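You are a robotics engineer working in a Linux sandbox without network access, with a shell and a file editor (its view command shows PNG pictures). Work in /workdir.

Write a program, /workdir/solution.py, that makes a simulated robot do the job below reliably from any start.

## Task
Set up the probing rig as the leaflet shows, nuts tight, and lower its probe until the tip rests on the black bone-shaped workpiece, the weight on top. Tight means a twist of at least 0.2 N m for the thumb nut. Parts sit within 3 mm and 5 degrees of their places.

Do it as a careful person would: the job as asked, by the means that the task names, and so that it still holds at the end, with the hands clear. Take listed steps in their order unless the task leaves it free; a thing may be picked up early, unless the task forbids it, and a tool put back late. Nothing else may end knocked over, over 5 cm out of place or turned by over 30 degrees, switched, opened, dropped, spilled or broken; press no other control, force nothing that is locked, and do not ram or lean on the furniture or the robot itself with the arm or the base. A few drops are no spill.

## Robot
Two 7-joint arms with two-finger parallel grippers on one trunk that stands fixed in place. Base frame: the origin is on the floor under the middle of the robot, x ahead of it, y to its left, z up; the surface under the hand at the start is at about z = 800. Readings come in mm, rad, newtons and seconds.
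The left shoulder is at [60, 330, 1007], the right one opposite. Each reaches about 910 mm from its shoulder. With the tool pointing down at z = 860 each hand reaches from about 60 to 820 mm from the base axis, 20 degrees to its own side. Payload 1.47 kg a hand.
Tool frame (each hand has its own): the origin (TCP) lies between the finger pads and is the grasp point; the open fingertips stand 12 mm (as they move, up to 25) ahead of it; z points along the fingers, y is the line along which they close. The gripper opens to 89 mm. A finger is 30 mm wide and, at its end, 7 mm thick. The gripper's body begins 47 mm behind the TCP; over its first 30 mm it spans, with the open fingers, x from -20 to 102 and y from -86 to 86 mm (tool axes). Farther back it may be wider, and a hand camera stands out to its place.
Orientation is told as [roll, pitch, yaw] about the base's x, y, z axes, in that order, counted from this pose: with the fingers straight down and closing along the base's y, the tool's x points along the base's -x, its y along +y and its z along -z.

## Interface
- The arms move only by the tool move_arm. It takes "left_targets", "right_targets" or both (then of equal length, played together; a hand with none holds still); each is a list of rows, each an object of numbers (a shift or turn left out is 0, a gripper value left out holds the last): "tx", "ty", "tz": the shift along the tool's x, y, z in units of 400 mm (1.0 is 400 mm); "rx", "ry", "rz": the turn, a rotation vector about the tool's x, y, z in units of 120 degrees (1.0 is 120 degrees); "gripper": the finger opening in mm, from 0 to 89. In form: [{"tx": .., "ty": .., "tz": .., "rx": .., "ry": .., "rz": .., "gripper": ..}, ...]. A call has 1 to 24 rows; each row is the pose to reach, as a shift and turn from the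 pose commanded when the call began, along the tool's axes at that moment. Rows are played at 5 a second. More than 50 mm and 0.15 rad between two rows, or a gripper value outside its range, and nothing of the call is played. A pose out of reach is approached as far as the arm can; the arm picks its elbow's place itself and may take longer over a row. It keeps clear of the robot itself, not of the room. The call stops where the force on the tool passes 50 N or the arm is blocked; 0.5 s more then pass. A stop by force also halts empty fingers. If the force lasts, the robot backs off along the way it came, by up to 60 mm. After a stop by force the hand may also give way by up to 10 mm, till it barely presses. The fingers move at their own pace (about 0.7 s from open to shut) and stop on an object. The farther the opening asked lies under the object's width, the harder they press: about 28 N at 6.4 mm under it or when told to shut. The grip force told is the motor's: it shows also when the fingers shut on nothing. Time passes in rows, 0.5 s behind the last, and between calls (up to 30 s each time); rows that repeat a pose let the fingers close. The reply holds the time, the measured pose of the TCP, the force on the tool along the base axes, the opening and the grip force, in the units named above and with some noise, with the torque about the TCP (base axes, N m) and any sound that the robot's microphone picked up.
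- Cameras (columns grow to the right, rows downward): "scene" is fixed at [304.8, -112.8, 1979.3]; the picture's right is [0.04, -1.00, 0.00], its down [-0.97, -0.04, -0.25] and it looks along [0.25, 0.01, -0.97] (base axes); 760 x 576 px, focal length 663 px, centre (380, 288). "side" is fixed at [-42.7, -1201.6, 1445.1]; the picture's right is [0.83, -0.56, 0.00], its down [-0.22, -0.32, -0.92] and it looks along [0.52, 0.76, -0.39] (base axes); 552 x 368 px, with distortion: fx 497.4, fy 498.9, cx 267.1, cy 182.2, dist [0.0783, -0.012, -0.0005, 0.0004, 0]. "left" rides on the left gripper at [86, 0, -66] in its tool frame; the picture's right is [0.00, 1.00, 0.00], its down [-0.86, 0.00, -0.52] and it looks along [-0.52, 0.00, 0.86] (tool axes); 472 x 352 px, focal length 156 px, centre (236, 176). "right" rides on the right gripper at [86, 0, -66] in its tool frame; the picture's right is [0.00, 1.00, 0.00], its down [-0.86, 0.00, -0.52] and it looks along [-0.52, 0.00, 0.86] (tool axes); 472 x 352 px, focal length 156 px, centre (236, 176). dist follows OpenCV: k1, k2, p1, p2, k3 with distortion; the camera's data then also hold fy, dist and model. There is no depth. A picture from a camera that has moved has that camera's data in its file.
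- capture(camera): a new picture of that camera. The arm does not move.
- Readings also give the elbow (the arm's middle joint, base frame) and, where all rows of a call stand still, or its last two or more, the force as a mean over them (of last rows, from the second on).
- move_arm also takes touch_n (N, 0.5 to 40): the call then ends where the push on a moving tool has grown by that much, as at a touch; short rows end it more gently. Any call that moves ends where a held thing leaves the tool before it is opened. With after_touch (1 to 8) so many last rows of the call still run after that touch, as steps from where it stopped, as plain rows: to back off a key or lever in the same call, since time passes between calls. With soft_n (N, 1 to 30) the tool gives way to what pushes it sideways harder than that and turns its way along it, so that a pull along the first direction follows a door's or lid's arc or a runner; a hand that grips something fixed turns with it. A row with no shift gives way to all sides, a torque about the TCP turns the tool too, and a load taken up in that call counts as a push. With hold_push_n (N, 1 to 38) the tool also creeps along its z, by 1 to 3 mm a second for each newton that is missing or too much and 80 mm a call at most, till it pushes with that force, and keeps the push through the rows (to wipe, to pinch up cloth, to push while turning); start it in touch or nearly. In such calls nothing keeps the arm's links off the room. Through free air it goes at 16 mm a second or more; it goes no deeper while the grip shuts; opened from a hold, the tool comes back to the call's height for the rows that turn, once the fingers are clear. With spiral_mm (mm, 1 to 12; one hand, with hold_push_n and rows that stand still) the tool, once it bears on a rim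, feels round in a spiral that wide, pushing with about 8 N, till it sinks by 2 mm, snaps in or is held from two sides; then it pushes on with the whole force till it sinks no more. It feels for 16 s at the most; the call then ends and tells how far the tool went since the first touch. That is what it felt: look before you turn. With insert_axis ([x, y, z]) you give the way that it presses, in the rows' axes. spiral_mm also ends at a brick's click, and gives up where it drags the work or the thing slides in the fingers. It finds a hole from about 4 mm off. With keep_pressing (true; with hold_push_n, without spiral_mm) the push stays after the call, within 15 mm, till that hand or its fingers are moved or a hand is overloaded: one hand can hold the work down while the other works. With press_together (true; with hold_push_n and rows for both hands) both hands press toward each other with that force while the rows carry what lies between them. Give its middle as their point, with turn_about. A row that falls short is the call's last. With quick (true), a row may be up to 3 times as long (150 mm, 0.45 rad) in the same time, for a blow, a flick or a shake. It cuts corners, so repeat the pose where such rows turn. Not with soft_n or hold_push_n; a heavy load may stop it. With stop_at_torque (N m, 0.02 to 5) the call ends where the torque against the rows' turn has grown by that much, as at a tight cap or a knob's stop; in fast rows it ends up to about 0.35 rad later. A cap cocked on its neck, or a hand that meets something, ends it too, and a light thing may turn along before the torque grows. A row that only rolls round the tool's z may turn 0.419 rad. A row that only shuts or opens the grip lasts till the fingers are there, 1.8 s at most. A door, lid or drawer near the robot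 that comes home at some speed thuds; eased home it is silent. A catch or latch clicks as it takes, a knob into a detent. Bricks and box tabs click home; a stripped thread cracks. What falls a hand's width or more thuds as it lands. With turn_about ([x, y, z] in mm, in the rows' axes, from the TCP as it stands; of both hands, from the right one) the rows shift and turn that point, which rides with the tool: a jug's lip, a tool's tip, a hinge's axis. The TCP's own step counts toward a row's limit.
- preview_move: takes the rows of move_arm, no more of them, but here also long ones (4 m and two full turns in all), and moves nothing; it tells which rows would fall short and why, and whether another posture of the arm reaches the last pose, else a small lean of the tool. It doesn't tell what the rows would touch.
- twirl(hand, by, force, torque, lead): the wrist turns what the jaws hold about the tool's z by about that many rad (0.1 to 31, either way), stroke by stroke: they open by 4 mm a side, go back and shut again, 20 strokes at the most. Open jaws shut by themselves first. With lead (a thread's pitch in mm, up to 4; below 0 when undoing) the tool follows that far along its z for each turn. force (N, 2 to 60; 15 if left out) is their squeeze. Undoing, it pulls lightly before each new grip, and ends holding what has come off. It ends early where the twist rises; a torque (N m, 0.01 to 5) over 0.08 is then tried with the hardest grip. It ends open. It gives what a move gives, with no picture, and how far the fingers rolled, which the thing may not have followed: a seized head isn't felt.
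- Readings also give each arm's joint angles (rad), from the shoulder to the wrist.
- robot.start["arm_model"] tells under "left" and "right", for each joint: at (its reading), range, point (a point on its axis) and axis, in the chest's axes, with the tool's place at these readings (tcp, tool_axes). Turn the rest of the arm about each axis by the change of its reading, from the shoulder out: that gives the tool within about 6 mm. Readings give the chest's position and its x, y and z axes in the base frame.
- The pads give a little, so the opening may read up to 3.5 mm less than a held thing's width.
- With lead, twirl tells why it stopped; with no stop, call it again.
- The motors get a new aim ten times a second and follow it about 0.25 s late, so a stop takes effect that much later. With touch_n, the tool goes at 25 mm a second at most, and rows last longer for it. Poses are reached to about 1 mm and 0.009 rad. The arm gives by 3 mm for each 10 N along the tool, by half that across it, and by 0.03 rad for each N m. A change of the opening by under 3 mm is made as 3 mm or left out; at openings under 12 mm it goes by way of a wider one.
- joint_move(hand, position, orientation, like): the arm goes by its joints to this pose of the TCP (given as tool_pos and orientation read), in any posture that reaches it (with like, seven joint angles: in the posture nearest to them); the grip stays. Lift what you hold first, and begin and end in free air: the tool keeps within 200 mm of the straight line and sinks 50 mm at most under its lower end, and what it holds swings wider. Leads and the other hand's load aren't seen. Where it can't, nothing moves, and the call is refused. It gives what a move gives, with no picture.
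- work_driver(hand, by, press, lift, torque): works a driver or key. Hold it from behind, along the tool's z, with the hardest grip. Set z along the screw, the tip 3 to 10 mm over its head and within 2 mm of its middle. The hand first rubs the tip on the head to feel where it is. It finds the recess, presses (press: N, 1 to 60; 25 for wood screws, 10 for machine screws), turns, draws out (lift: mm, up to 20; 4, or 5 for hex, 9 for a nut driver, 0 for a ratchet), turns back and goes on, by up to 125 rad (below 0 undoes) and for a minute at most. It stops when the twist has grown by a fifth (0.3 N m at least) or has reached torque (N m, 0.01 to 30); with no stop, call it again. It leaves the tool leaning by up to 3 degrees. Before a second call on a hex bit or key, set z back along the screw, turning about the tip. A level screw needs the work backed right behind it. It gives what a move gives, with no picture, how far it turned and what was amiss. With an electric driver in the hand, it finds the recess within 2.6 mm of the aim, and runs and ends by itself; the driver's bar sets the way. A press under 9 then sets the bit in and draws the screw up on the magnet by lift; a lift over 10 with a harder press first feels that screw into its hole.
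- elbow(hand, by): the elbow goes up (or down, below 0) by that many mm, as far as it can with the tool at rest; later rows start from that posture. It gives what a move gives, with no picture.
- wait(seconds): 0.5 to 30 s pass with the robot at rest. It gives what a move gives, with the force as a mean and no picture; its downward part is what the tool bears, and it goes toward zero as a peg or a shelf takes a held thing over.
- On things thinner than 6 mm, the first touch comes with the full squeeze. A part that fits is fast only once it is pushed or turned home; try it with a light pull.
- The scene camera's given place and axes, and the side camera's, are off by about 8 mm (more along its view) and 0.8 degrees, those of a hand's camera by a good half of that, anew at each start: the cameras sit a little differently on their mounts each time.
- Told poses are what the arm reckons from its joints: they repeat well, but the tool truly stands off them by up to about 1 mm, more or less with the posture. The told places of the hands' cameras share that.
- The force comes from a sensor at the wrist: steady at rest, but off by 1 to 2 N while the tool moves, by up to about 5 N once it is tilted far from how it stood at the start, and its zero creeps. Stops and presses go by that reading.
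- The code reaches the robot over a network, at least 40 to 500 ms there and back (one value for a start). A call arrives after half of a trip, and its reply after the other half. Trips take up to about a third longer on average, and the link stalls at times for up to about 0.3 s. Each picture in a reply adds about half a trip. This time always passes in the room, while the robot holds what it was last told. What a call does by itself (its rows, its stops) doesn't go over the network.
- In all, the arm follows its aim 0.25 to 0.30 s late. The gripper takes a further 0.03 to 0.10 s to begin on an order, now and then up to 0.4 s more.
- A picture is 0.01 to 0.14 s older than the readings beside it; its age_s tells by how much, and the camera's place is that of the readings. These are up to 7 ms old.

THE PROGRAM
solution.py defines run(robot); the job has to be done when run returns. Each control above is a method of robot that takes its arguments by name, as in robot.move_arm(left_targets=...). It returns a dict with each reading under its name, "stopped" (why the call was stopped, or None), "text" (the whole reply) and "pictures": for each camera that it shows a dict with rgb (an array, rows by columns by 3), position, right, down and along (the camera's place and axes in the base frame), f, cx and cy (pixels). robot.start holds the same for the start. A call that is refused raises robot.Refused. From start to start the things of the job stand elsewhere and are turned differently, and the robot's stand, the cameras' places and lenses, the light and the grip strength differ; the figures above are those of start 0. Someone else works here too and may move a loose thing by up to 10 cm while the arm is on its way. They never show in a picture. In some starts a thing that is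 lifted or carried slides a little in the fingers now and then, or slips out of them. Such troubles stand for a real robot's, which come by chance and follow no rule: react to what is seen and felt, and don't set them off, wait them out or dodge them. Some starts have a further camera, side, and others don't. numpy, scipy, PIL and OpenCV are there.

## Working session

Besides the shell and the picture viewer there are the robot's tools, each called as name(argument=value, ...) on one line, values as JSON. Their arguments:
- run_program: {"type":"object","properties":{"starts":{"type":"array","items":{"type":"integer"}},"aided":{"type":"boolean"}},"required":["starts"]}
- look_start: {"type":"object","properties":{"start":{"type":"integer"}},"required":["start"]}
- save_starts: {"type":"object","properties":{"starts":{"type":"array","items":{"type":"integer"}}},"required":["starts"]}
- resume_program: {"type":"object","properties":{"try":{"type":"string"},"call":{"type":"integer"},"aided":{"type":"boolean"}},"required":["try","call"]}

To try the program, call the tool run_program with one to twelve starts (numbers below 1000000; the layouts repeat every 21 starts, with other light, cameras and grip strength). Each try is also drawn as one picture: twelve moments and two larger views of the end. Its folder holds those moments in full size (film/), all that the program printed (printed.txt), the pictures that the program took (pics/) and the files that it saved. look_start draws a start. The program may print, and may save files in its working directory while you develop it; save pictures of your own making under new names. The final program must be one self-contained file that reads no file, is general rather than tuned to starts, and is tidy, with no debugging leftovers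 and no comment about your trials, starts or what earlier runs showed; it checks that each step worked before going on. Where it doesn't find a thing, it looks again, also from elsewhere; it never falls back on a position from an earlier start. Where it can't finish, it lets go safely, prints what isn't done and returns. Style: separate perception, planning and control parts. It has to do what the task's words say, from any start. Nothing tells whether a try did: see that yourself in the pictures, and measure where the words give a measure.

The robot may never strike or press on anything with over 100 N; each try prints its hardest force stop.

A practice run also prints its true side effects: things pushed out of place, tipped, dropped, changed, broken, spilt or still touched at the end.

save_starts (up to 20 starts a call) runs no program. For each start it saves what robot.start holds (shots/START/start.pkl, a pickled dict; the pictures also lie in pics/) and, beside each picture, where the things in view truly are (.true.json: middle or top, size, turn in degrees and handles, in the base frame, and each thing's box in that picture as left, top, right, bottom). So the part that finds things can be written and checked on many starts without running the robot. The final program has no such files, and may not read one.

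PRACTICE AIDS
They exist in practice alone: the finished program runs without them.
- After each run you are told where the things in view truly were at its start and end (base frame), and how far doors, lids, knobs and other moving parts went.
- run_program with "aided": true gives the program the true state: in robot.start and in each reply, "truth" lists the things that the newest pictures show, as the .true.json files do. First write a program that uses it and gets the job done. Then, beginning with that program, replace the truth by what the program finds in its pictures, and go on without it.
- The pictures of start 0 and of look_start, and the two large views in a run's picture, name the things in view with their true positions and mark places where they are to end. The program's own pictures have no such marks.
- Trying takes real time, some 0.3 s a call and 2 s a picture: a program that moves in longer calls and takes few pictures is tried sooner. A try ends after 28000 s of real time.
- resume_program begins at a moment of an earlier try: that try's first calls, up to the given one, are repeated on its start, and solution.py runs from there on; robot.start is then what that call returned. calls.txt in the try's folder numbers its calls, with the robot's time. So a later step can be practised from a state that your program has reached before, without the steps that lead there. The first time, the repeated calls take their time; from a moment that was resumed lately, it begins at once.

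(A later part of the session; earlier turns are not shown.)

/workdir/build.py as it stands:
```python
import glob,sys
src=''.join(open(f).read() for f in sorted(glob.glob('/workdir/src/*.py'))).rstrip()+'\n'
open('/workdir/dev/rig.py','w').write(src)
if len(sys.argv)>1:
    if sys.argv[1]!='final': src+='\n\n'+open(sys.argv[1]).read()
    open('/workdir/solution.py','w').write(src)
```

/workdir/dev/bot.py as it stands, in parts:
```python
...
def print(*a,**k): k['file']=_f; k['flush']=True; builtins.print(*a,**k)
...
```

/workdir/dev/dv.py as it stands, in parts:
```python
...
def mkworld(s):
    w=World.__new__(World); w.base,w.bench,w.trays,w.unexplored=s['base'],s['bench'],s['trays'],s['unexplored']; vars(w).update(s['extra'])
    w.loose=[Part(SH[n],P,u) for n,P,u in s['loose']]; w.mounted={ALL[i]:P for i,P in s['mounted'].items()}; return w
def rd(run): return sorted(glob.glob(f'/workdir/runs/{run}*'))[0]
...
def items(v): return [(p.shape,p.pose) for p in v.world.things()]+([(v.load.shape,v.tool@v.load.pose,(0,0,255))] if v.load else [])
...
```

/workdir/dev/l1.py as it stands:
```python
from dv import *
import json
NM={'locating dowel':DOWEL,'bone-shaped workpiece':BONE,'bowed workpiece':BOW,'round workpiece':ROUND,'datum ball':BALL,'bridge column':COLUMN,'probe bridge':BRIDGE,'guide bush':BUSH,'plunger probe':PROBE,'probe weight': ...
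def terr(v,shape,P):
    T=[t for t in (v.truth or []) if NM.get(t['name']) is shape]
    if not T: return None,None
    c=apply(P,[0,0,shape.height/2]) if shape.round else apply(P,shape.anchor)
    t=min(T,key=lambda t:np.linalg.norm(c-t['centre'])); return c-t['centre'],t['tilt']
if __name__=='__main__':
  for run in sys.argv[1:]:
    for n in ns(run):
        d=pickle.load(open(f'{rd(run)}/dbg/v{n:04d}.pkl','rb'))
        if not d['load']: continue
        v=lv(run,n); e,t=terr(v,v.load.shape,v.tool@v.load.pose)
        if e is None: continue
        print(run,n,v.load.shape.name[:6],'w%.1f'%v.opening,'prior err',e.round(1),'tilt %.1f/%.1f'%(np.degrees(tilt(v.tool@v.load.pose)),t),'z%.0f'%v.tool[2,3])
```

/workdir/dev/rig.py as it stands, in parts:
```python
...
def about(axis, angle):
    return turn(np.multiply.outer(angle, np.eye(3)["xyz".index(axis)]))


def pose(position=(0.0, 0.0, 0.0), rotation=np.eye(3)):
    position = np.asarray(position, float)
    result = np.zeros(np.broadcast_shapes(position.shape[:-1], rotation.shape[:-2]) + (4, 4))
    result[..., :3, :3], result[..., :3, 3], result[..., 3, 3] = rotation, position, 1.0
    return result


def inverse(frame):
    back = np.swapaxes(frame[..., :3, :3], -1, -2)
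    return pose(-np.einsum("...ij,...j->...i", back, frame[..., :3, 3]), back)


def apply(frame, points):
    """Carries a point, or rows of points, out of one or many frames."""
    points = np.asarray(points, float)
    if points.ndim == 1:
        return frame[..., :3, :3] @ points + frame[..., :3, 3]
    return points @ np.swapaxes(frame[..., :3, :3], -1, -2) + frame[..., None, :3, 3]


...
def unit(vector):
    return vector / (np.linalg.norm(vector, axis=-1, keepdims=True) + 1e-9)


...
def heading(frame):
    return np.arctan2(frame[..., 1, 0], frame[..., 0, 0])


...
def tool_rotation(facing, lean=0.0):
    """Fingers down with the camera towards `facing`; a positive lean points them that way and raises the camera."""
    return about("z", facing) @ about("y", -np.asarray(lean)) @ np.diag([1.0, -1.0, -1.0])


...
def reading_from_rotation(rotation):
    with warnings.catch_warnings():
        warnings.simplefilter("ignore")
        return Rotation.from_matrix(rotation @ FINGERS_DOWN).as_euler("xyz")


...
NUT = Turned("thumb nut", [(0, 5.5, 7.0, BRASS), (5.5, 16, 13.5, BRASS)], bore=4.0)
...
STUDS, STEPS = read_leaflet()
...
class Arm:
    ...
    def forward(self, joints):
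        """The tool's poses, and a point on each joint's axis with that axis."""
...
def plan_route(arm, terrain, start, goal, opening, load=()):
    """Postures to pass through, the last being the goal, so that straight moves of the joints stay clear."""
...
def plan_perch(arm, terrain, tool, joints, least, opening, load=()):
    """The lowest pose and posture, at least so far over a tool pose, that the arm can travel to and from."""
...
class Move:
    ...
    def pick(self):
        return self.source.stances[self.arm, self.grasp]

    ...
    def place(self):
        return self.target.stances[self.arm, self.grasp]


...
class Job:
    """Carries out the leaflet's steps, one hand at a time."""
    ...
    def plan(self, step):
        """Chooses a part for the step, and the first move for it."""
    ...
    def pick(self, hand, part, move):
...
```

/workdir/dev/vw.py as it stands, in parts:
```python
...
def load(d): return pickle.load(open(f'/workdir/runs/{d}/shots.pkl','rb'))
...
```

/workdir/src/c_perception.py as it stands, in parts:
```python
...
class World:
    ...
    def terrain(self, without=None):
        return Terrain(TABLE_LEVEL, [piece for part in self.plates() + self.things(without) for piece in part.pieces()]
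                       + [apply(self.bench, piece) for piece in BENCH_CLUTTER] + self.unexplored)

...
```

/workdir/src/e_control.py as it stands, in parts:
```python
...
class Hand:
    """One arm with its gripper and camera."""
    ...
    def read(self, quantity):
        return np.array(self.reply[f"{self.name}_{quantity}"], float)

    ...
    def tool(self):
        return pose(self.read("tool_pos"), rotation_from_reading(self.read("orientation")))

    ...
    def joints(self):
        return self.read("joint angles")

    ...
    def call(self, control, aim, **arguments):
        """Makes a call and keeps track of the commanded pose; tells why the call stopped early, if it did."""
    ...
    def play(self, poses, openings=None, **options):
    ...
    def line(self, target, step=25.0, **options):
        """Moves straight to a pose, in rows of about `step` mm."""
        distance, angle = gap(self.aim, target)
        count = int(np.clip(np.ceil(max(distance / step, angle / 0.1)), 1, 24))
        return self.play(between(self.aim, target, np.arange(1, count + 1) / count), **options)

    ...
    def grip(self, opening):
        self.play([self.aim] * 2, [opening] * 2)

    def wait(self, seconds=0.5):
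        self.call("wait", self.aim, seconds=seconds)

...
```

View /workdir/pics/a.png

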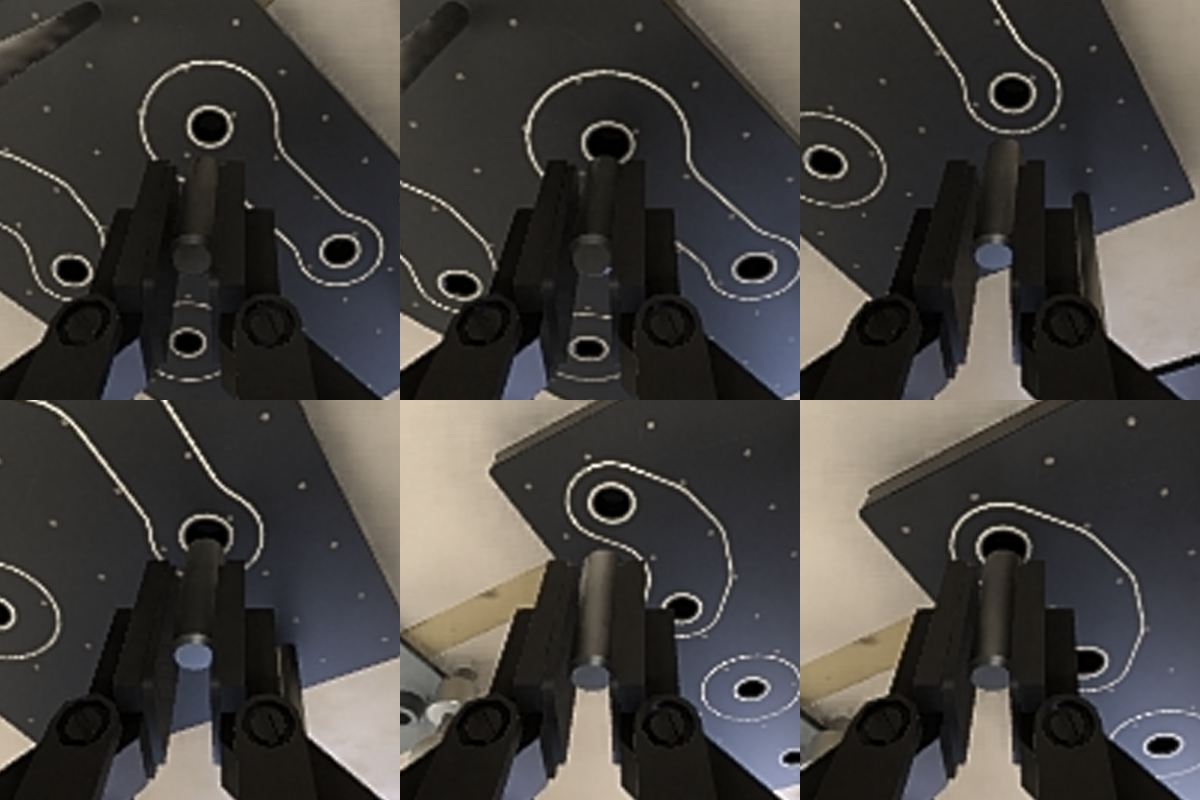

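```bash
cd /workdir/dev && python3 l1.py 009_start0 010_start3 | cut -c1-110; cd ..; python3 lg.py 010_start0 340 351 j; python3 lg.py 010_start0 385 400 j; grep -n "start 0\|things" runs/010_start0/printed.txt | head
```

```text
009_start0 119 dowel w12.0 prior err [0.4 0.9 0.1] tilt 0.1/0.0 z901
009_start0 122 dowel w12.0 prior err [0.3 0.8 0.3] tilt 0.1/0.0 z872
009_start0 147 dowel w12.0 prior err [0.7 0.9 0.7] tilt 0.1/0.0 z900
009_start0 150 dowel w12.0 prior err [ 1.3  0.9 -0.1] tilt 0.2/0.0 z871
009_start0 176 dowel w12.0 prior err [0.7 1.1 0.7] tilt 0.0/0.0 z895
009_start0 179 dowel w12.0 prior err [1.  1.2 1.1] tilt 0.2/0.0 z865
009_start0 205 dowel w12.0 prior err [0.9 0.4 0.8] tilt 0.2/0.0 z895
009_start0 208 dowel w12.0 prior err [1.  0.9 0.7] tilt 0.1/0.0 z866
009_start0 233 dowel w11.6 prior err [0.5 0.3 7.4] tilt 0.0/0.0 z898
009_start0 236 dowel w11.6 prior err [0.7 1.2 8.6] tilt 0.1/1.0 z868
010_start3 121 dowel w11.6 prior err [0.1 0.4 1.2] tilt 0.2/0.0 z901
010_start3 124 dowel w11.6 prior err [1.  0.4 2.6] tilt 0.3/2.0 z871
010_start3 149 dowel w11.9 prior err [0.1 0.7 0.1] tilt 0.2/0.0 z901
010_start3 152 dowel w11.9 prior err [-0.  -0.6 -0.2] tilt 0.2/0.0 z871
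010_start3 178 dowel w11.9 prior err [ 0.2  0.6 -0.4] tilt 0.1/0.0 z895
010_start3 181 dowel w11.9 prior err [-0.  -0.7 -0. ] tilt 0.1/0.0 z866
010_start3 207 dowel w11.6 prior err [-0.  -0.3  0.2] tilt 0.1/0.0 z894
010_start3 210 dowel w11.6 prior err [-0.   0.7 -0.1] tilt 0.1/0.0 z866
010_start3 237 dowel w11.9 prior err [-0.  -0.2  1.1] tilt 0.1/0.0 z898
010_start3 240 dowel w11.9 prior err [0.6 0.4 0.8] tilt 0.1/2.0 z867
010_start3 268 round  w43.9 prior err [-0.9  0.7 -0.5] tilt 0.1/0.0 z910
010_start3 271 round  w43.9 prior err [-0.8  0.7 -0.4] tilt 0.0/0.0 z881
010_start3 297 bowed  w36.0 prior err [ 0.1 -0.2 -0.5] tilt 0.1/0.0 z917
010_start3 300 bowed  w36.0 prior err [-0.7 -0.  -0.3] tilt 0.2/0.0 z888
010_start3 326 bone-s w22.4 prior err [-0.1 -0.2  1. ] tilt 0.3/1.0 z924
010_start3 329 bone-s w22.4 prior err [-0.3 -0.4  0.4] tilt 0.3/1.0 z895
010_start3 355 datum  w22.1 prior err [ 0.3 -0.  -0.4] tilt 0.2/1.0 z893
010_start3 358 datum  w22.1 prior err [0.1 0.8 0.6] tilt 0.1/1.0 z863
010_start3 384 column w22.1 prior err [ 0.4  0.3 -0.2] tilt 0.1/0.0 z1030
010_start3 387 column w22.1 prior err [-0.  -0.5 -1. ] tilt 0.2/0.0 z1002
010_start3 431 bridge w34.0 prior err [ 0.7  0.2 -0.4] tilt 0.1/0.0 z970
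010_start3 434 bridge w34.0 prior err [ 0.5  0.1 -0.3] tilt 0.1/0.0 z941
010_start3 514 guide  w0.0 prior err [-81.5 426.8 130.7] tilt 0.2/0.0 z973
010_start3 517 guide  w0.0 prior err [-81.1 426.5 101.2] tilt 0.1/0.0 z955
010_start3 542 probe w41.6 prior err [-0.  -0.6  0.2] tilt 0.2/1.0 z1078
010_start3 545 probe w41.6 prior err [-0.3  0.1 -3.5] tilt 0.3/1.0 z1052
010_start3 569 weight w47.9 prior err [-0.2  0.3 -0. ] tilt 0.2/1.0 z1052
010_start3 572 weight w47.9 prior err [-0.9  0.  -0.9] tilt 0.1/1.0 z1025
##### runs/010_start0
340 fit follow_part column sup 0.39 seen 172 moved [0.2 -0.1 -0] [0 0 -0] TRUTH [-0.2 0.1 -0] tilt 0.0/0
341 r m 8 t8.0 at [676.7 -310.1 908.9] err [-0.1 -0.2 -0.1] [2 -2 3] F [0.2 0.5 -0.2] w34.4 
343 fit follow_part column sup 0.41 seen 387 moved [0 0.1 -0.1] [0 0 -0] TRUTH [-0.2 0.2 -0.1] tilt 0.0/0
344 r m 1 t8.0 at [676.8 -310.1 909.3] err [-0 -0.3 0.3] [2 -2 3] F [0.2 0.7 -0.1] w34.4 
345 r m 13 t4.0 at [676.6 -310.2 883.6] err [-0.2 -0.4 -0.1] [2 -2 3] F [0.4 0.6 -0.7] w34.4 
346 r m 2 at [676.8 -309.3 883.7] err [-0 0.5 0] [2 -2 3] F [0.2 0.5 -0.2] w22.0 
347 r m 4 t20.0 at [676.9 -310.2 903.7] err [0.1 -0.4 0] [2 -2 3] F [0.5 0.5 -0.7] w22.0 
348 r joint at [675.8 -310.2 952.9] err [-0.2 0.2 -0.5] [1 -1 -0] F [0.7 0.8 -0.2] w0.0 STOP the held thing left the tool 
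348 SETBACK the arm stopped on its way: stopped (right hand): the held thing left the tool; the commanded pose is now the measured one
349 r m 2 at [675.8 -310.3 952.9] err [0 -0.1 0] [0 0 0] F [0.6 1 -0.1] w10.8 
350 r m 11 t8.0 at [675.7 -310.4 1003.5] err [-0.1 -0.2 -0.3] [0 0 0] F [0.1 0.5 -0.2] w10.8 
351 r m 7 t20.0 at [676.3 -310.6 1033.6] err [0.5 -0.4 -0.2] [0 0 0] F [0.4 0.9 -0.5] w10.8 
351 === STEP 10 column
351 PLAN column [691 -392 842] tilt 0 sup 0.51 R cost 0.8 grasp 0.37 lean 0>0 direct
##### runs/010_start0
385 fit gone probe sup 0.22 seen 114 moved [-0 0 0] [0 -0 0] TRUTH [-0.9 1.7 2.8] tilt 92.8/90
385 fit follow_part bridge sup 0.82 seen 630 moved [-0.2 0.2 0.2] [0 0 -0] TRUTH [0.4 -0.4 -1.1] tilt 0.0/0
386 r m 7 t8.0 at [739.5 -326.7 857.4] err [0.1 -0.3 0] [2 -2 3] F [0.1 1.1 -0.5] w46.0 
388 fit follow_part bridge sup 0.80 seen 1417 moved [0.1 0.1 0.3] [0 0 -0] TRUTH [0.5 -0.4 -0.8] tilt 0.0/0
389 r m 1 t8.0 at [739.5 -326.7 857.5] err [0 -0.3 -0.1] [2 -2 3] F [0.1 0.8 -0.2] w46.0 
390 r m 12 t4.0 at [739.1 -326.6 835.3] err [-0.4 -0.2 -0] [2 0 3] F [0.3 0.6 -0.2] w46.0 
391 r m 2 at [739.2 -326.3 835.8] err [-0.3 0.1 0.5] [2 0 3] F [0.3 0.8 -0.4] w34.0 
392 r m 4 t20.0 at [739.6 -326.3 855.7] err [0.1 0.1 0.4] [2 -2 3] F [0.4 0.6 -0.4] w10.0 STOP the held thing left the tool 
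393 r joint at [738.9 -326.3 956.2] err [-0.4 -0.2 -0.5] [-0 -0 -2] F [0.7 0.7 -0.5] w0.0 
394 r joint at [551.7 -100.5 1071.4] err [-0.4 -0.6 0.3] [-2 -4 -2] F [-0.1 0.7 -0.2] w0.0 
395 r joint at [551.9 -100.3 971.4] err [-0.2 -0.4 0.3] [-2 0 -6] F [0.3 0.6 0] w0.0 
397 fit fit_load bridge sup 0.34 seen 494 moved [0.2 -0.2 0.2] [0 -0 2] TRUTH [-189.5 225.6 119.5] tilt 0.1/0
397 fit follow_base base p sup 0.78 seen 536 moved [-0.7 -0.4 -0] [-0 -0 -1] TRUTH [-0.2 -0.3] yaw 177.99/178.0
398 r m 3 t8.0 at [552.9 -100 957.2] err [0 0.2 -0.4] [-2 0 -4] F [0.8 0.5 -0.6] w0.0 
400 fit fit_load bridge sup 0.36 seen 502 moved [0.1 -0.1 -0.6] [-0 1 -0] TRUTH [-189.7 225.7 111.3] tilt 0.1/0
400 fit follow_base base p sup 0.81 seen 1096 moved [0.1 0.1 -0] [-0 -0 0] TRUTH [-0.1 -0.2] yaw 177.99/178.0
```

```bash
cd /workdir; python3 lg.py 010_start1 232 238 j; python3 lg.py 010_start3 488 495 j;  python3 lg.py 010_start5 245 250 j; python3 lg.py 010_start5 413 418 j; sed -n 235,238p runs/010_start1/calls.txt | cut -c1-400; sed -n 492,495p runs/010_start3/calls.txt | cut -c1-400; python3 lg.py 010_start3 505 512 j; python3 - <<'EOF'
import pickle,numpy as np
s=pickle.load(open('shots/0/start.pkl','rb')); print(np.round(s['arm_model']['left']['range'],2).T); print(np.round(s['arm_model']['left']['axis'],2))
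EOF
```

```text
##### runs/010_start1
232 r m 1 t8.0 at [416.9 300.8 847.6] err [-0.3 0.2 0.5] [-2 2 -6] F [-0.4 0.1 0.1] w23.8 
233 r m 9 t4.0 at [417.3 300.8 831] err [0.1 0.2 0.3] [-2 2 -6] F [-0.5 0 -0.1] w23.8 
234 r m 2 at [417 301 830.9] err [-0.2 0.4 0.2] [-2 2 3] F [-0.3 0 0] w11.5 
235 r m 4 t20.0 at [417.1 300.5 850.7] err [-0.1 -0.1 0] [-2 3 3] F [-0.3 0.1 -0.5] w11.5 
236 r joint at [416.6 300.3 899.8] err [0.4 -0.3 -0.8] [-2 0 0] F [-0.1 -0.1 -0.4] w11.5 
237 REFUSED joint_move it found no way there; nothing moved
237 SETBACK joint_move was refused: it found no way there; nothing moved
238 r m 2 at [416.5 300.4 901.2] err [0.3 -0.2 0.6] [-1 -1 -1] F [0 -0.1 -0.1] w22.7 
##### runs/010_start3
488 r m 10 t4.0 at [612.9 -281.6 838.4] err [0.3 0 0.4] [4 -1 -2] F [0.6 0.5 0.8] w39.3 
489 r m 2 at [612.8 -281.6 838.3] err [0.2 0 0.3] [4 -1 -2] F [0.8 0.6 0.7] w26.7 
490 r m 4 t20.0 at [612.2 -281.5 858.4] err [-0.4 0.1 0.4] [4 -2 -2] F [0.5 0.9 0] w26.7 
491 r m 12 t20.0 at [612.7 -281.9 918.2] err [0.1 -0.3 0.2] [2 -2 -2] F [0.5 0.8 -0.1] w26.7 
492 r m 12 t20.0 at [612.8 -281.5 977.8] err [0.2 0.1 -0.2] [4 -1 -2] F [0.3 0.9 -0.2] w26.7 
493 r joint at [612.6 -281.4 1028.2] err [0.1 0.2 0.1] [0 1 2] F [0.5 0.4 0.5] w26.7 
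494 REFUSED joint_move it found no way there; nothing moved
494 SETBACK joint_move was refused: it found no way there; nothing moved
495 r m 2 at [612.7 -281.6 1028.2] err [0.2 -0 0.1] [0 1 2] F [0.7 0.5 0.9] w38.0 
 right joints allow a turn about the tool's z of: [1.92, -4.363] | heard: thud torque [-0.11 0.05 0.04]
##### runs/010_start5
245 r m 4 t20.0 at [510.9 203 868.2] err [0.3 -0.1 -0] [4 -0 2] F [0.6 0.4 -0.1] w12.0 
246 r m 3 t20.0 at [510.8 202.5 881.1] err [0.2 -0.6 0.9] [4 -0 2] F [0.5 0.4 -0.2] w12.0 
247 r joint at [511.1 203.2 981.5] err [-0 0.9 0.7] [2 1 2] F [0.4 0.2 0.1] w12.0 
248 r joint at [476.3 27.2 996.8] err [-0.9 -0 -0.4] [3 -0 0] F [0.6 -0.4 0.2] w12.0 
249 REFUSED joint_move it found no way there; nothing moved
249 SETBACK joint_move was refused: it found no way there; nothing moved
250 r m 2 at [477.3 27.7 997.5] err [0.1 0.5 0.3] [4 -1 -1] F [0.9 -0.7 0.7] w23.6 
 right joints allow a turn about the tool's z of: [4.189, -4.189] | heard: thud torque [0 0.13 0.13]
##### runs/010_start5
413 l m 13 t4.0 at [384.3 -159.9 830.1] err [0.1 -0.4 0.1] [-0 -1 4] F [-0.3 0.1 0.9] w32.9 
414 l m 2 at [384.2 -160 830.1] err [0 -0.5 0.1] [-0 -1 4] F [-0.4 0.1 0.9] w21.7 
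415 l m 4 t20.0 at [384 -159.5 850] err [-0.2 0 -0] [-0 -0 4] F [-0.2 0.8 -0.4] w21.7 
416 l joint at [382.8 -159.6 899.5] err [-0.3 0.6 -0.3] [1 -1 1] F [0.3 0.4 -0.6] w21.7 
417 REFUSED joint_move it found no way there; nothing moved
417 SETBACK joint_move was refused: it found no way there; nothing moved
418 l m 2 at [382.9 -159.9 899.7] err [-0.2 0.3 -0.1] [1 -1 1] F [-0.4 0.2 0.3] w32.9 
235 407.7 s move_arm
236 408.7 s joint_move
237 410.1 s move_arm
238 413.0 s move_arm
492 1062.7 s move_arm
493 1064.1 s joint_move
494 1065.9 s move_arm
495 1068.9 s move_arm
##### runs/010_start3
505 r m 1 t8.0 at [624.9 -374.3 861.8] err [-0 -0.1 0] [-3 1 1] F [1 0.2 0.7] w41.2 
506 r m 11 t4.0 at [625.3 -374.6 841.4] err [0.4 -0.4 -0.1] [-3 1 1] F [1.1 0.5 0.7] w41.2 
507 r m 2 at [625.3 -374.4 841.4] err [0.4 -0.2 -0.1] [-3 1 1] F [1.1 0.4 0.8] w28.1 
508 r m 4 t20.0 at [624.7 -374.4 862.3] err [-0.2 -0.2 0.8] [-3 1 1] F [0.8 0.5 1.1] w28.1 
509 r m 3 t20.0 at [624.7 -374.3 870.7] err [-0.2 -0.1 -2.8] [-3 1 1] F [0.5 0.5 0.6] w0.0 STOP the held thing left the tool 
510 r joint at [625.1 -374.5 1040.1] err [0.3 -0.1 -1.3] [0 1 -1] F [0.3 0.4 0.6] w0.0 
511 r joint at [491.1 11.5 1143.1] err [-0.3 0.9 0.6] [-2 -4 -2] F [1.1 0.1 0.6] w0.0 
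512 r joint at [544.4 53 972.5] err [-0.3 0.3 0] [-4 -0 -2] F [0.8 0.5 0.8] w0.0 
[[-3.05 -2.02 -3.05 -0.05 -3.05 -1.66 -3.05]
 [ 3.05  2.06  3.05  3.16  3.05  3.11  3.05]]
[[ 0.    0.   -1.  ]
 [ 0.73  0.68  0.  ]
 [ 0.15 -0.16 -0.98]
 [ 0.62  0.79 -0.04]
 [-0.78  0.61 -0.14]
 [ 0.61  0.79  0.  ]
 [ 0.   -0.    1.  ]]
```

```bash
cd /workdir/dev && cat > r1.py <<'EOF'
from dv import *
class R: pass
def mkjob(run,i):
    st=pickle.load(open(f'{rd(run)}/dbg/step{i:02d}.pkl','rb')); r=R(); r.start=st['start']; j=Job(r); j.world=mkworld(st['world']); return j
if __name__=='__main__':
  for run,i in (('010_start1',4),('010_start3',13),('010_start5',4),('010_start5',10)):
    j=mkjob(run,i); step=STEPS[i]; part,m,direct=j.plan(step); arm=j.arms[m.arm]; w=j.world; w.loose.remove(part); T=w.terrain()
    load=apply(inverse(m.pick.tool)@m.pick.part,part.shape.skin[::3]); wd=m.source.grasps.widths[m.grasp]
    a=plan_perch(arm,T,m.pick.tool,m.pick.joints,20,wd,load); b=plan_perch(arm,T,m.place.tool,m.place.joints,step.stroke+35,wd,load)
    route=plan_route(arm,T,a[1],b[1],wd,load); print(run,i,m.arm,a[1],a[0][:3,3])
    for p,q in itertools.pairwise([a[1]]+route):
        P=arm.forward(np.linspace(p,q,30))[0][:,:3,3]; d=P-P[0]; u=unit(d[-1]); dev=np.linalg.norm(d-np.outer(np.clip(d@u,0,np.linalg.norm(d[-1])),u),axis=1).max()
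        print('   ',q,P[-1],'dev %.0f sink %.0f'%(dev,min(P[0,2],P[-1,2])-P[:,2].min()))
EOF
python3 r1.py
```

```text
010_start1 4 1 [ 1.15  0.94 -0.01  1.03 -0.36  1.05 -1.83] [417.29 300.67 850.66]
    [ 1.15  0.9  -0.    0.96 -0.34  1.16 -1.87] [417.29 300.67 900.66] dev 1 sink 0
    [ 1.07  0.32 -0.01  2.07 -1.47  1.17  2.33] [490.28  39.5  939.32] dev 21 sink 1
    [ 1.07  0.42 -0.01  2.06 -1.52  1.16  2.44] [490.28  39.5  889.32] dev 1 sink 0
010_start3 13 1 [-0.08  0.39 -0.    1.53  0.42  1.4   1.12] [ 612.59 -281.48  978.03]
    [-0.09  0.37 -0.    1.41  0.41  1.52  1.17] [ 612.59 -281.48 1028.03] dev 1 sink 0
    [ 0.74  0.79 -0.01  0.8  -0.41  1.43 -1.84] [ 636.96   68.87 1033.03] dev 35 sink 15
    [ 0.74  0.75 -0.01  1.   -0.43  1.28 -1.78] [636.96  68.87 983.03] dev 1 sink 0
010_start5 4 1 [ 0.92  0.8  -0.    1.16 -0.18  1.07  2.39] [510.64 202.57 880.02]
    [ 0.92  0.78 -0.    0.92 -0.17  1.33  2.34] [510.64 202.57 980.02] dev 3 sink 0
    [ 1.51 -0.12 -0.87  2.49 -0.32 -0.14  0.16] [477.18  27.23 997.21] dev 63 sink 0
    [ 0.61  0.2   0.01  2.54 -0.26 -0.48  0.13] [477.18  27.23 897.21] dev 5 sink 0
010_start5 10 0 [ 1.05  0.44 -0.    1.85 -0.33  0.75 -1.87] [ 384.95 -159.19  850.06]
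    [ 1.05  0.36  0.    1.81 -0.3   0.86 -1.91] [ 384.95 -159.19  900.06] dev 1 sink 0
    [ 1.05  0.63 -0.02  1.3  -1.23  1.69  1.98] [ 561.53  -40.1  1074.65] dev 37 sink 0
    [ 1.04  0.67 -0.02  1.35 -1.22  1.65  2.07] [ 561.53  -40.1  1024.65] dev 1 sink 0
```

```bash
cd /workdir && cat > dev/exp.py <<'EOF'
import pickle
np.set_printoptions(precision=2,suppress=True,linewidth=220)
def run(robot):
    st=pickle.load(open('/workdir/runs/010_start1/dbg/step04.pkl','rb')); start=dict(st['start']); start.update({k:v for k,v in robot.start.items() if k not in('pictures','arm_model')})
    class Rec:
        Refused=robot.Refused
        def __getattr__(s,n): return getattr(robot,n)
    Rec.start=start
    h=Hand(Rec(),'right'); q0=h.joints; print(q0)
    def go(q):
        T=h.arm.forward(q[None])[0][0]
        try: r=h.call('joint_move',T,hand='right',position=T[:3,3].tolist(),orientation=reading_from_rotation(T[:3,:3]).tolist(),like=q.tolist()); print('ok',q,h.joints-q,r,round(h.reply['t'],1)); return True
        except Setback as e: print('no',q,e); return False
    q1=np.array([1.07,0.32,-0.01,2.07,-1.47,1.17,2.33])
    if not go(q1):
        for f in (.25,.5,.75,1.): go(q0+f*(q1-q0))
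    go(q0); 
    for f in (.25,.5,.75,1.): 
        q=q1.copy(); q[6]=q1[6]+f*(q0[6]-q1[6]); go(q)
EOF
python3 build.py dev/exp.py
```

```text
(no output)
```

resume_program(try="010_start1", call=236, aided=true)

```text
start 1: the program ran to its end; ended at 425 s after 10 calls; force stops 0; side effects: rig dowel4 is still touched; picture: runs/011_start1/film.png
truly, at the start (base frame, mm): probing base middle [560.0, 65.0, 858.0], turned -90.0 degrees; locating dowel middle [490.0, 475.0, 827.0], turned -90.0 degrees; locating dowel middle [473.0, 367.0, 827.0], turned 26.0 degrees; locating dowel middle [521.0, 502.0, 827.0], turned -16.0 degrees; locating dowel middle [566.0, 339.0, 827.0], turned -117.0 degrees; locating dowel middle [434.0, 301.0, 806.0], turned 90.0 degrees; bone-shaped workpiece middle [668.0, 462.0, 819.0], turned -121.0 degrees; bowed workpiece middle [628.0, 285.0, 819.0], turned -90.0 degrees; round workpiece middle [561.0, 428.0, 819.0], turned 163.0 degrees; datum ball middle [485.0, 519.0, 828.0], turned 108.0 degrees; bridge column middle [403.0, -319.0, 811.0], turned 92.0 degrees; bridge column middle [588.0, -366.0, 842.0], turned -37.0 degrees; probe bridge middle [635.0, -235.0, 822.0], turned -90.0 degrees; guide bush middle [576.0, -130.0, 818.0], turned -98.0 degrees; plunger probe middle [516.0, -120.0, 830.0], turned 154.0 degrees; probe weight middle [525.0, -388.0, 811.0], turned 47.0 degrees
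truly, at the end (base frame, mm): probing base middle [560.0, 65.0, 858.0], turned -90.0 degrees; locating dowel middle [508.0, 97.0, 827.0], turned -136.0 degrees; locating dowel middle [600.0, 25.0, 827.0], turned 85.0 degrees; locating dowel middle [508.0, 157.0, 827.0], turned -47.0 degrees; locating dowel middle [600.0, 105.0, 827.0], turned 180.0 degrees; locating dowel middle [521.0, 35.0, 931.0], turned -14.0 degrees; bone-shaped workpiece middle [668.0, 462.0, 819.0], turned -121.0 degrees; bowed workpiece middle [628.0, 285.0, 819.0], turned -90.0 degrees; round workpiece middle [561.0, 428.0, 819.0], turned 163.0 degrees; datum ball middle [485.0, 519.0, 828.0], turned 108.0 degrees; bridge column middle [403.0, -319.0, 811.0], turned 92.0 degrees; bridge column middle [588.0, -366.0, 842.0], turned -37.0 degrees; probe bridge middle [635.0, -235.0, 822.0], turned -90.0 degrees; guide bush middle [576.0, -130.0, 818.0], turned -98.0 degrees; plunger probe middle [519.0, -121.0, 829.0], turned 154.0 degrees; probe weight middle [525.0, -388.0, 811.0], turned 47.0 degrees
[ 1.13  0.9   0.03  0.95 -0.38  1.17 -1.86]
no [ 1.07  0.32 -0.01  2.07 -1.47  1.17  2.33] joint_move was refused: it found no way there; nothing moved
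ok [ 1.12  0.76  0.02  1.23 -0.65  1.17 -0.81] [-0.01  0.    0.01 -0.   -0.01  0.01 -0.  ] None 410.7
ok [ 1.1   0.61  0.01  1.51 -0.92  1.17  0.23] [ 0.    0.   -0.   -0.    0.    0.01 -0.  ] None 412.8
ok [ 1.09  0.47  0.    1.79 -1.2   1.17  1.28] [ 0.02 -0.   -0.02  0.    0.01 -0.01 -0.01] None 414.9
ok [ 1.07  0.32 -0.01  2.07 -1.47  1.17  2.33] [ 0.03 -0.   -0.03  0.    0.   -0.01 -0.  ] None 416.9
no [ 1.13  0.9   0.03  0.95 -0.38  1.17 -1.86] joint_move was refused: it found no way there; nothing moved
ok [ 1.07  0.32 -0.01  2.07 -1.47  1.17  1.28] [ 0. -0.  0.  0. -0.  0.  0.] None 419.1
ok [ 1.07  0.32 -0.01  2.07 -1.47  1.17  0.23] [-0.03 -0.    0.03  0.   -0.01  0.   -0.  ] None 421.1
ok [ 1.07  0.32 -0.01  2.07 -1.47  1.17 -0.81] [-0.05 -0.    0.06  0.   -0.01  0.01  0.  ] None 423.1
ok [ 1.07  0.32 -0.01  2.07 -1.47  1.17 -1.86] [-0.03  0.    0.03 -0.   -0.01  0.01  0.  ] None 425.1
```

```bash
cd /workdir; grep -A1 "twirl" runs/010_start3/log.txt | cut -c1-420 | head -12;  grep -A1 "twirl" runs/010_start0/log.txt | cut -c1-420 | head -16; python3 lg.py 010_start3 459 477 | grep -v "^ right" | cut -c1-150
```

```text
[467 860s c46] r twirl  by=30.0 force=15.0 torque=0.35 lead=1.25 at [444.6  39.5 939.7] err [-0.8 -0.2 -3. ] [   -4.    -9. -2808.] F [0.8 0.5 0.9] w41.2  
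      fingers rolled: 18.5 | strokes: 7 torque [-0.06  0.12  0.  ]
[468 920s c46] r twirl  by=30.0 force=15.0 torque=0.35 lead=1.25 at [445.   39.6 937.2] err [ 0.4  0.1 -2.5] [  8.  12. 166.] F [0.8 0.3 1.1] w41.2  
      fingers rolled: 15.533 | strokes: 6 torque [-0.04  0.11  0.01]
[469 957s c46] r twirl  by=30.0 force=15.0 torque=0.35 lead=1.25 at [445.3  39.1 936.5] err [ 0.3 -0.5 -0.7] [  35.    3. 1431.] F [0.5 0.2 0.9] w41.2 STOP it turns too hard, or the strokes slip, at about 0.22 N m 
      fingers rolled: 4.52 | strokes: 4 | stopped: it turns too hard, or the strokes slip, at about 0.22 N m torque [-0.03  0.06  0.  ]
[470 1024s c46] r twirl  by=30.0 force=15.0 torque=0.35 lead=1.25 at [445.1  39.7 937.3] err [-0.2  0.6  0.8] [  -23.    -2. -1541.] F [0.9 0.5 0.6] w41.2  
      fingers rolled: 17.279 | strokes: 7 torque [-0.07  0.12  0.  ]
[433 864s c58] r twirl  by=30.0 force=15.0 torque=0.35 lead=1.25 at [ 651.7 -103.5  934.3] err [ 1.5  0.  -4.3] [  -12.     1. -2796.] F [ 0.   0.8 -0.7] w40.8  
      fingers rolled: 18.5 | strokes: 7 torque [-0.13 -0.01  0.  ]
[434 924s c58] r twirl  by=30.0 force=15.0 torque=0.35 lead=1.25 at [ 651.9 -102.9  931.2] err [ 0.2  0.6 -3.1] [  7. -10. -16.] F [ 0.3  0.5 -0.3] w40.8  
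      fingers rolled: 15.708 | strokes: 6 torque [-0.09  0.04  0.  ]
[435 960s c58] r twirl  by=30.0 force=15.0 torque=0.35 lead=1.25 at [ 652.4 -104.   928.7] err [ 0.5 -1.1 -2.5] [  -4.   -8. 1992.] F [ 0.2  0.6 -1.2] w40.8 STOP it turns too hard, or the strokes slip, at about 0.33 N m 
      fingers rolled: 4.084 | strokes: 4 | stopped: it turns too hard, or the strokes slip, at about 0.33 N m torque [-0.1   0.02  0.  ]
[436 987s c58] r twirl  by=30.0 force=15.0 torque=0.35 lead=1.25 at [ 651.4 -103.6  928.5] err [-1.   0.4 -0.2] [ -4.  -7. 851.] F [ 0.   0.4 -0.8] w40.8 STOP it turns too hard, or the strokes slip, at about 0.31 N m 
      fingers rolled: 1.972 | strokes: 4 | stopped: it turns too hard, or the strokes slip, at about 0.31 N m torque [-0.07  0.    0.  ]
--
[465 1044s c58] r twirl  by=30.0 force=15.0 torque=0.35 lead=1.25 at [454.7 -95.1 949.8] err [0.8 0.7 2.8] [ -131.   -77. -1612.] F [ 0.5 -0.1 -0.8] w0.0 STOP the grip shut on nothing 
      fingers rolled: 1.449 | strokes: 2 | stopped: the grip shut on nothing torque [-0.01  0.11 -0.01]
[466 1046s c58] r twirl  by=30.0 force=15.0 torque=0.35 lead=1.25 at [454.8 -95.  949.8] err [0.1 0.1 0. ] [0. 0. 0.] F [ 0.5  0.  -0.8] w0.0 STOP the jaws are shut, and hold nothing 
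      fingers rolled: 0.0 | strokes: 0 | stopped: the jaws are shut, and hold nothing torque [-0.02  0.1   0.  ]
[467 1049s c58] r twirl  by=30.0 force=15.0 torque=0.35 lead=1.25 at [454.8 -95.  949.8] err [0. 0. 0.] [0. 0. 0.] F [ 0.5 -0.1 -0.8] w0.0 STOP the jaws are shut, and hold nothing 
      fingers rolled: 0.0 | strokes: 0 | stopped: the jaws are shut, and hold nothing torque [ 0.    0.08 -0.01]
[468 1051s c58] r twirl  by=30.0 force=15.0 torque=0.35 lead=1.25 at [454.8 -95.  949.8] err [0. 0. 0.] [0. 0. 0.] F [ 0.3  0.2 -0.8] w0.0 STOP the jaws are shut, and hold nothing 
##### runs/010_start3
461 fit fit_load thumb sup 0.70 seen 143 moved [-0.2 0 -0.6] [1 2 -0] 
461 fit follow_base base p sup 0.88 seen 496 moved [0.2 0 -0] [0 0 1] TRUTH [0.1 -0.4] yaw 7.43/7.0
462 r m 6 t8.0 at [445.3 40 955] err [-0 0.3 0.4] [1 -2 -0] F [0.5 0.7 0] w27.1 
464 fit fit_load thumb sup 0.70 seen 142 moved [-0.1 0 -0.1] [-1 3 -0] 
464 fit follow_base base p sup 0.90 seen 1025 moved [0 0 -0] [0 0 -0] TRUTH [0.1 -0.4] yaw 7.43/7.0
465 r m 1 t8.0 at [445.5 39.7 951.3] err [0.1 -0 -0.4] [-1 2 -0] F [0.6 0.3 0.2] w27.1 
466 r m 5 t4.0 at [445.7 40.3 943.1] err [0.3 0.6 0.4] [-1 2 -0] F [0.4 0.4 -0.2] w27.1 
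467 r twirl by=30.0 force=15.0 torque=0.35 lead=1.25 at [444.6 39.5 939.7] err [-0.8 -0.2 -3] [-4 -9 -2808] F [0.8 0.5 0.9] w41.2 
 fingers rolled: 18.5 | strokes: 7 torque [-0.06 0.12 0]
468 r twirl by=30.0 force=15.0 torque=0.35 lead=1.25 at [445 39.6 937.2] err [0.4 0.1 -2.5] [8 12 166] F [0.8 0.3 1.1] w41.2 
 fingers rolled: 15.533 | strokes: 6 torque [-0.04 0.11 0.01]
469 r twirl by=30.0 force=15.0 torque=0.35 lead=1.25 at [445.3 39.1 936.5] err [0.3 -0.5 -0.7] [35 3 1431] F [0.5 0.2 0.9] w41.2 STOP it turns too har
 fingers rolled: 4.52 | strokes: 4 | stopped: it turns too hard, or the strokes slip, at about 0.22 N m torque [-0.03 0.06 0]
470 r twirl by=30.0 force=15.0 torque=0.35 lead=1.25 at [445.1 39.7 937.3] err [-0.2 0.6 0.8] [-23 -2 -1541] F [0.9 0.5 0.6] w41.2 
 fingers rolled: 17.279 | strokes: 7 torque [-0.07 0.12 0]
471 r m 2 at [445 39.7 937.3] err [-0.1 0 0] [0 0 0] F [0.7 0.4 0.8] w53.1 
472 r m 2 t8.0 at [444.9 39.5 946] err [-0.2 -0.2 -0.6] [0 0 0] F [0.6 0.4 0.8] w53.1 
475 r m 7 t20.0 at [444.7 39.5 981.8] err [-0.4 -0.2 0.2] [0 0 0] F [0.6 0.3 0.6] w53.1 
477 fit follow_base base p sup 0.86 seen 1174 moved [-0.3 0.2 -0] [-0 0 1] TRUTH [-0.2 -0.2] yaw 7.48/7.0
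477 fit fit_mounted thumb sup 0.74 seen 318 moved [0.1 0.2 -0.5] [-16 -15 0] 
477 === STEP 13 thumb nut
477 PLAN thumb nut [611 -275 814] tilt 0 sup 0.65 R cost 2.3 grasp 0.88 lean -25>-25 direct
```

```bash
cd /workdir && cat > dev/exp.py <<'EOF'
import pickle
np.set_printoptions(precision=3,suppress=True,linewidth=220)
def run(robot):
    st=pickle.load(open('/workdir/runs/010_start3/dbg/step12.pkl','rb')); start=dict(st['start']); start.update({k:v for k,v in robot.start.items() if k not in('pictures','arm_model')})
    class Rec:
        Refused=robot.Refused
        def __getattr__(s,n): return getattr(robot,n)
    Rec.start=start
    h=Hand(Rec(),'right'); print(h.joints,h.tool[:3,3],h.tool[:3,2])
    C=pose([445.4,39.8,937.0],tool_rotation(heading(h.tool)))
    def rep(tag,r): print(tag,'j7 %.2f'%h.joints[6],'w%.1f'%h.opening,'g%.1f'%h.read('grasp_force'),'F',h.read('contact_force'),'T',h.read('wrist_torque'),h.tool[:3,3].round(1),str(r)[20:90] if r else '', 'HEARD'+h.reply['text'].split('heard')[1][:20] if 'heard' in h.reply['text'] else '')
    def roll(a,step=.3,**k):
        n=int(np.ceil(abs(a)/step)); return h.play(h.aim@pose(np.zeros(3),about('z',np.arange(1,n+1)*a/n)),**k)
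    h.line(C); rep('at',None)
    roll(-h.joints[6]-1.5); rep('back',None); S=h.aim
    for k in range(3):
        h.grip(0); h.wait(); rep('shut',None)
        for i in range(3):
            r=roll(1.,.1,stop_at_torque=.4); rep('roll',r)
            if r: break
        h.wait(); rep('wait',None)
        h.grip(38); h.line(pose(S[:3,3],h.aim[:3,:3])); roll(-h.joints[6]-1.5)
    h.grip(0)
    for i in range(10):
        r=roll(.05,.05); rep('small',r)
    h.grip(38); rep('open',None)
EOF
python3 build.py dev/exp.py
```

```text
(no output)
```

resume_program(try="010_start3", call=468, aided=true)

```text
start 3: the program ran to its end; ended at 996 s after 41 calls; force stops 0; side effects: none; picture: runs/012_start3/film.png
truly, at the start (base frame, mm): probing base middle [549.0, 13.0, 858.0], turned 7.0 degrees; locating dowel middle [707.0, 318.0, 827.0], turned -42.0 degrees; locating dowel middle [674.0, 318.0, 827.0], turned -72.0 degrees; locating dowel middle [563.0, 365.0, 827.0], turned -73.0 degrees; locating dowel middle [645.0, 379.0, 827.0], turned 11.0 degrees; locating dowel middle [576.0, 317.0, 827.0], turned -88.0 degrees; bone-shaped workpiece middle [642.0, 465.0, 818.0], turned -168.0 degrees; bowed workpiece middle [631.0, 216.0, 819.0], turned 67.0 degrees; round workpiece middle [713.0, 368.0, 819.0], turned -92.0 degrees; datum ball middle [717.0, 193.0, 834.0], turned 51.0 degrees; bridge column middle [545.0, -219.0, 842.0], turned 25.0 degrees; bridge column middle [714.0, -131.0, 836.0], turned -25.0 degrees; probe bridge middle [685.0, -285.0, 822.0], turned -90.0 degrees; guide bush middle [625.0, -374.0, 818.0], turned -93.0 degrees; plunger probe middle [609.0, -216.0, 879.0], turned -90.0 degrees; probe weight middle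 [498.0, -410.0, 812.0], turned 114.0 degrees
truly, at the end (base frame, mm): probing base middle [549.0, 13.0, 858.0], turned 7.0 degrees; locating dowel middle [587.0, -28.0, 827.0], turned -61.0 degrees; locating dowel middle [524.0, -43.0, 827.0], turned -123.0 degrees; locating dowel middle [465.0, -51.0, 827.0], turned -118.0 degrees; locating dowel middle [505.0, 47.0, 827.0], turned -4.0 degrees; locating dowel middle [584.0, 57.0, 827.0], turned 121.0 degrees; bone-shaped workpiece middle [541.0, 52.0, 831.0], turned 7.0 degrees; bowed workpiece middle [494.0, -40.0, 831.0], turned 7.0 degrees; round workpiece middle [587.0, -29.0, 831.0], turned -122.0 degrees; datum ball middle [652.0, -20.0, 835.0], turned -24.0 degrees; bridge column middle [544.0, -219.0, 842.0], turned 25.0 degrees; bridge column middle [445.0, 40.0, 854.0], turned 5.0 degrees; probe bridge middle [544.0, 52.0, 896.0], turned -173.0 degrees; guide bush middle [625.0, -374.0, 819.0], turned -93.0 degrees; plunger probe middle [609.0, -216.0, 879.0], turned -90.0 degrees; probe weight middle [498.0, -410.0, 812.0], turned 114.0 degrees
[445.1  39.4 937.3] [-0.017 -0.002 -1.   ]
at j7 2.64 w41.2 g0.1 F [0.5 0.  0.9] T [0.01 0.06 0.01] [445.4  39.2 937.4]  
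back j7 -1.42 w41.2 g0.1 F [0.5 0.6 0.9] T [-0.08  0.07  0.01] [445.4  39.2 936.8]  
shut j7 -1.42 w26.7 g22.0 F [-0.8 -0.8  1. ] T [-0.11  0.14 -0.01] [445.3  38.9 937.2]  
roll j7 -0.44 w26.7 g21.6 F [-1.  -0.7  1.7] T [-0.09  0.31  0.04] [444.4  38.9 936.9]  
roll j7 0.54 w26.7 g22.2 F [-1.9 -1.4  1.6] T [-0.03  0.13  0.06] [443.9  39.4 936.7]  
roll j7 1.51 w26.7 g21.8 F [-2.2  0.7  0.9] T [-0.03  0.13  0.04] [444.2  40.2 936.8]  
wait j7 1.51 w26.7 g22.3 F [-2.4  0.5  0.9] T [0.04 0.11 0.04] [444.2  40.1 936.8]  
shut j7 -1.43 w26.7 g21.8 F [-1.  -1.3  0.9] T [-0.1   0.12  0.03] [445.   39.3 936.6]  
roll j7 -0.46 w26.7 g21.9 F [-1.7 -1.8  1.1] T [-0.07  0.15  0.06] [444.5  39.3 936.4]  
roll j7 0.51 w26.7 g22.4 F [1.2 0.9 1. ] T [-0.02  0.14  0.15] [445.7  39.9 936.6]  
roll j7 1.50 w26.7 g21.7 F [-0.3 -1.9  1.1] T [-0.08  0.08  0.18] [445.4  39.4 936.5]  
wait j7 1.50 w26.7 g21.9 F [-0.6 -2.5  1.3] T [-0.04  0.07  0.16] [445.4  39.4 936.5]  
shut j7 -1.43 w26.7 g22.2 F [-1.2 -1.2  0.9] T [-0.07  0.15  0.02] [445.   39.2 936.9]  
roll j7 -0.45 w26.7 g22.3 F [-0.3  1.6  0.8] T [-0.01  0.17  0.13] [445.   40.1 937. ]  
roll j7 0.53 w26.7 g21.9 F [0.6 1.5 0.5] T [0.04 0.1  0.16] [445.5  39.8 936.9]  
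roll j7 1.50 w26.7 g21.3 F [1.3 0.2 0.9] T [-0.06  0.13  0.15] [445.6  38.8 937.1]  
wait j7 1.50 w26.7 g21.9 F [ 1.1 -0.4  0.7] T [-0.05  0.11  0.08] [445.6  38.8 937.1]  
small j7 -1.40 w26.7 g22.1 F [-1.5 -2.1  1.4] T [-0.06  0.17  0.2 ] [445.2  39.2 936.5]  
small j7 -1.34 w26.7 g21.8 F [-0.4  0.3  1. ] T [-0.01  0.08  0.17] [444.9  39.6 936.5]  
small j7 -1.29 w26.7 g21.7 F [-0.4 -0.2  1.6] T [-0.1   0.17  0.11] [445.1  39.2 936.4]  
small j7 -1.24 w26.7 g21.6 F [0.5 0.1 0.8] T [-0.04  0.1   0.16] [445.   39.2 936.4]  
small j7 -1.20 w26.7 g21.5 F [ 0.6 -0.1  0.6] T [-0.03  0.11  0.18] [445.1  39.1 936.4]  
small j7 -1.15 w26.7 g21.6 F [-1.8 -1.1  1.8] T [-0.06  0.14  0.14] [445.1  39.1 936.4]  
small j7 -1.09 w26.7 g21.8 F [ 0.  -1.8  1.1] T [-0.07  0.15  0.15] [444.9  39.1 936.3]  
small j7 -1.05 w26.7 g21.9 F [-1.2 -2.3  1.4] T [-0.04  0.07  0.19] [444.8  39.6 936.3]  
small j7 -1.00 w26.7 g22.0 F [-1.3 -2.   1.5] T [-0.09  0.11  0.17] [444.7  40.2 936.5]  
small j7 -0.95 w26.7 g22.2 F [-2.3 -0.9  1.3] T [-0.03  0.11  0.15] [444.7  40.1 936.3]  
open j7 -0.94 w38.0 g0.1 F [ 0.5 -0.1  1. ] T [0.01 0.06 0.01] [445.5  39.8 936.7]
```

```bash
cd /workdir
python3 - <<'EOF'
s=open('dev/exp.py').read()
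s=s[:s.index("    h.line(C)")]
open('dev/exp_head.py','w').write(s)
open('dev/exp.py','w').write(s+'''
    def reset(z,j=-2.):
        h.grip(38); h.line(pose([445.3,39.4,z],h.aim[:3,:3])); roll(-h.joints[6]+j)
    def tw(**k):
        r=h.call('twirl',h.aim,hand='right',**k); h.aim=h.tool; rep('twirl %s'%k,r); print('   ',[l for l in h.reply['text'].split('\\n') if 'rolled' in l or 'strokes' in l][:2])
    def mean(tag,n=6,a=.25):
        v=[]
        for i in range(n):
            roll(a,.1); v.append(h.read('wrist_torque')[2])
        print(tag,'g%.1f w%.1f'%(h.read('grasp_force'),h.opening),np.array(v).round(2))
    h.line(C)
    for z in (929.,929.,929.,933.,940.):
        reset(z); h.grip(0); mean('z%.0f'%z,8,.4)
    for q in (False,True):
        for t in (.2,.25,.3):
            reset(929.); h.grip(0); j=h.joints[6]; r=roll(4.,.41 if not q else .44,stop_at_torque=t,**({'quick':True} if q else {})); rep('fast %s %.2f turned %.2f'%(q,t,h.joints[6]-j),r)
    reset(929.); tw(by=3.,force=60.,torque=.5)
    reset(929.); tw(by=3.,force=5.,torque=.5)
    reset(929.,2.); h.grip(0); mean('undo',8,-.1)
    h.grip(38)
''')
EOF
python3 build.py dev/exp.py
```

```text
(no output)
```

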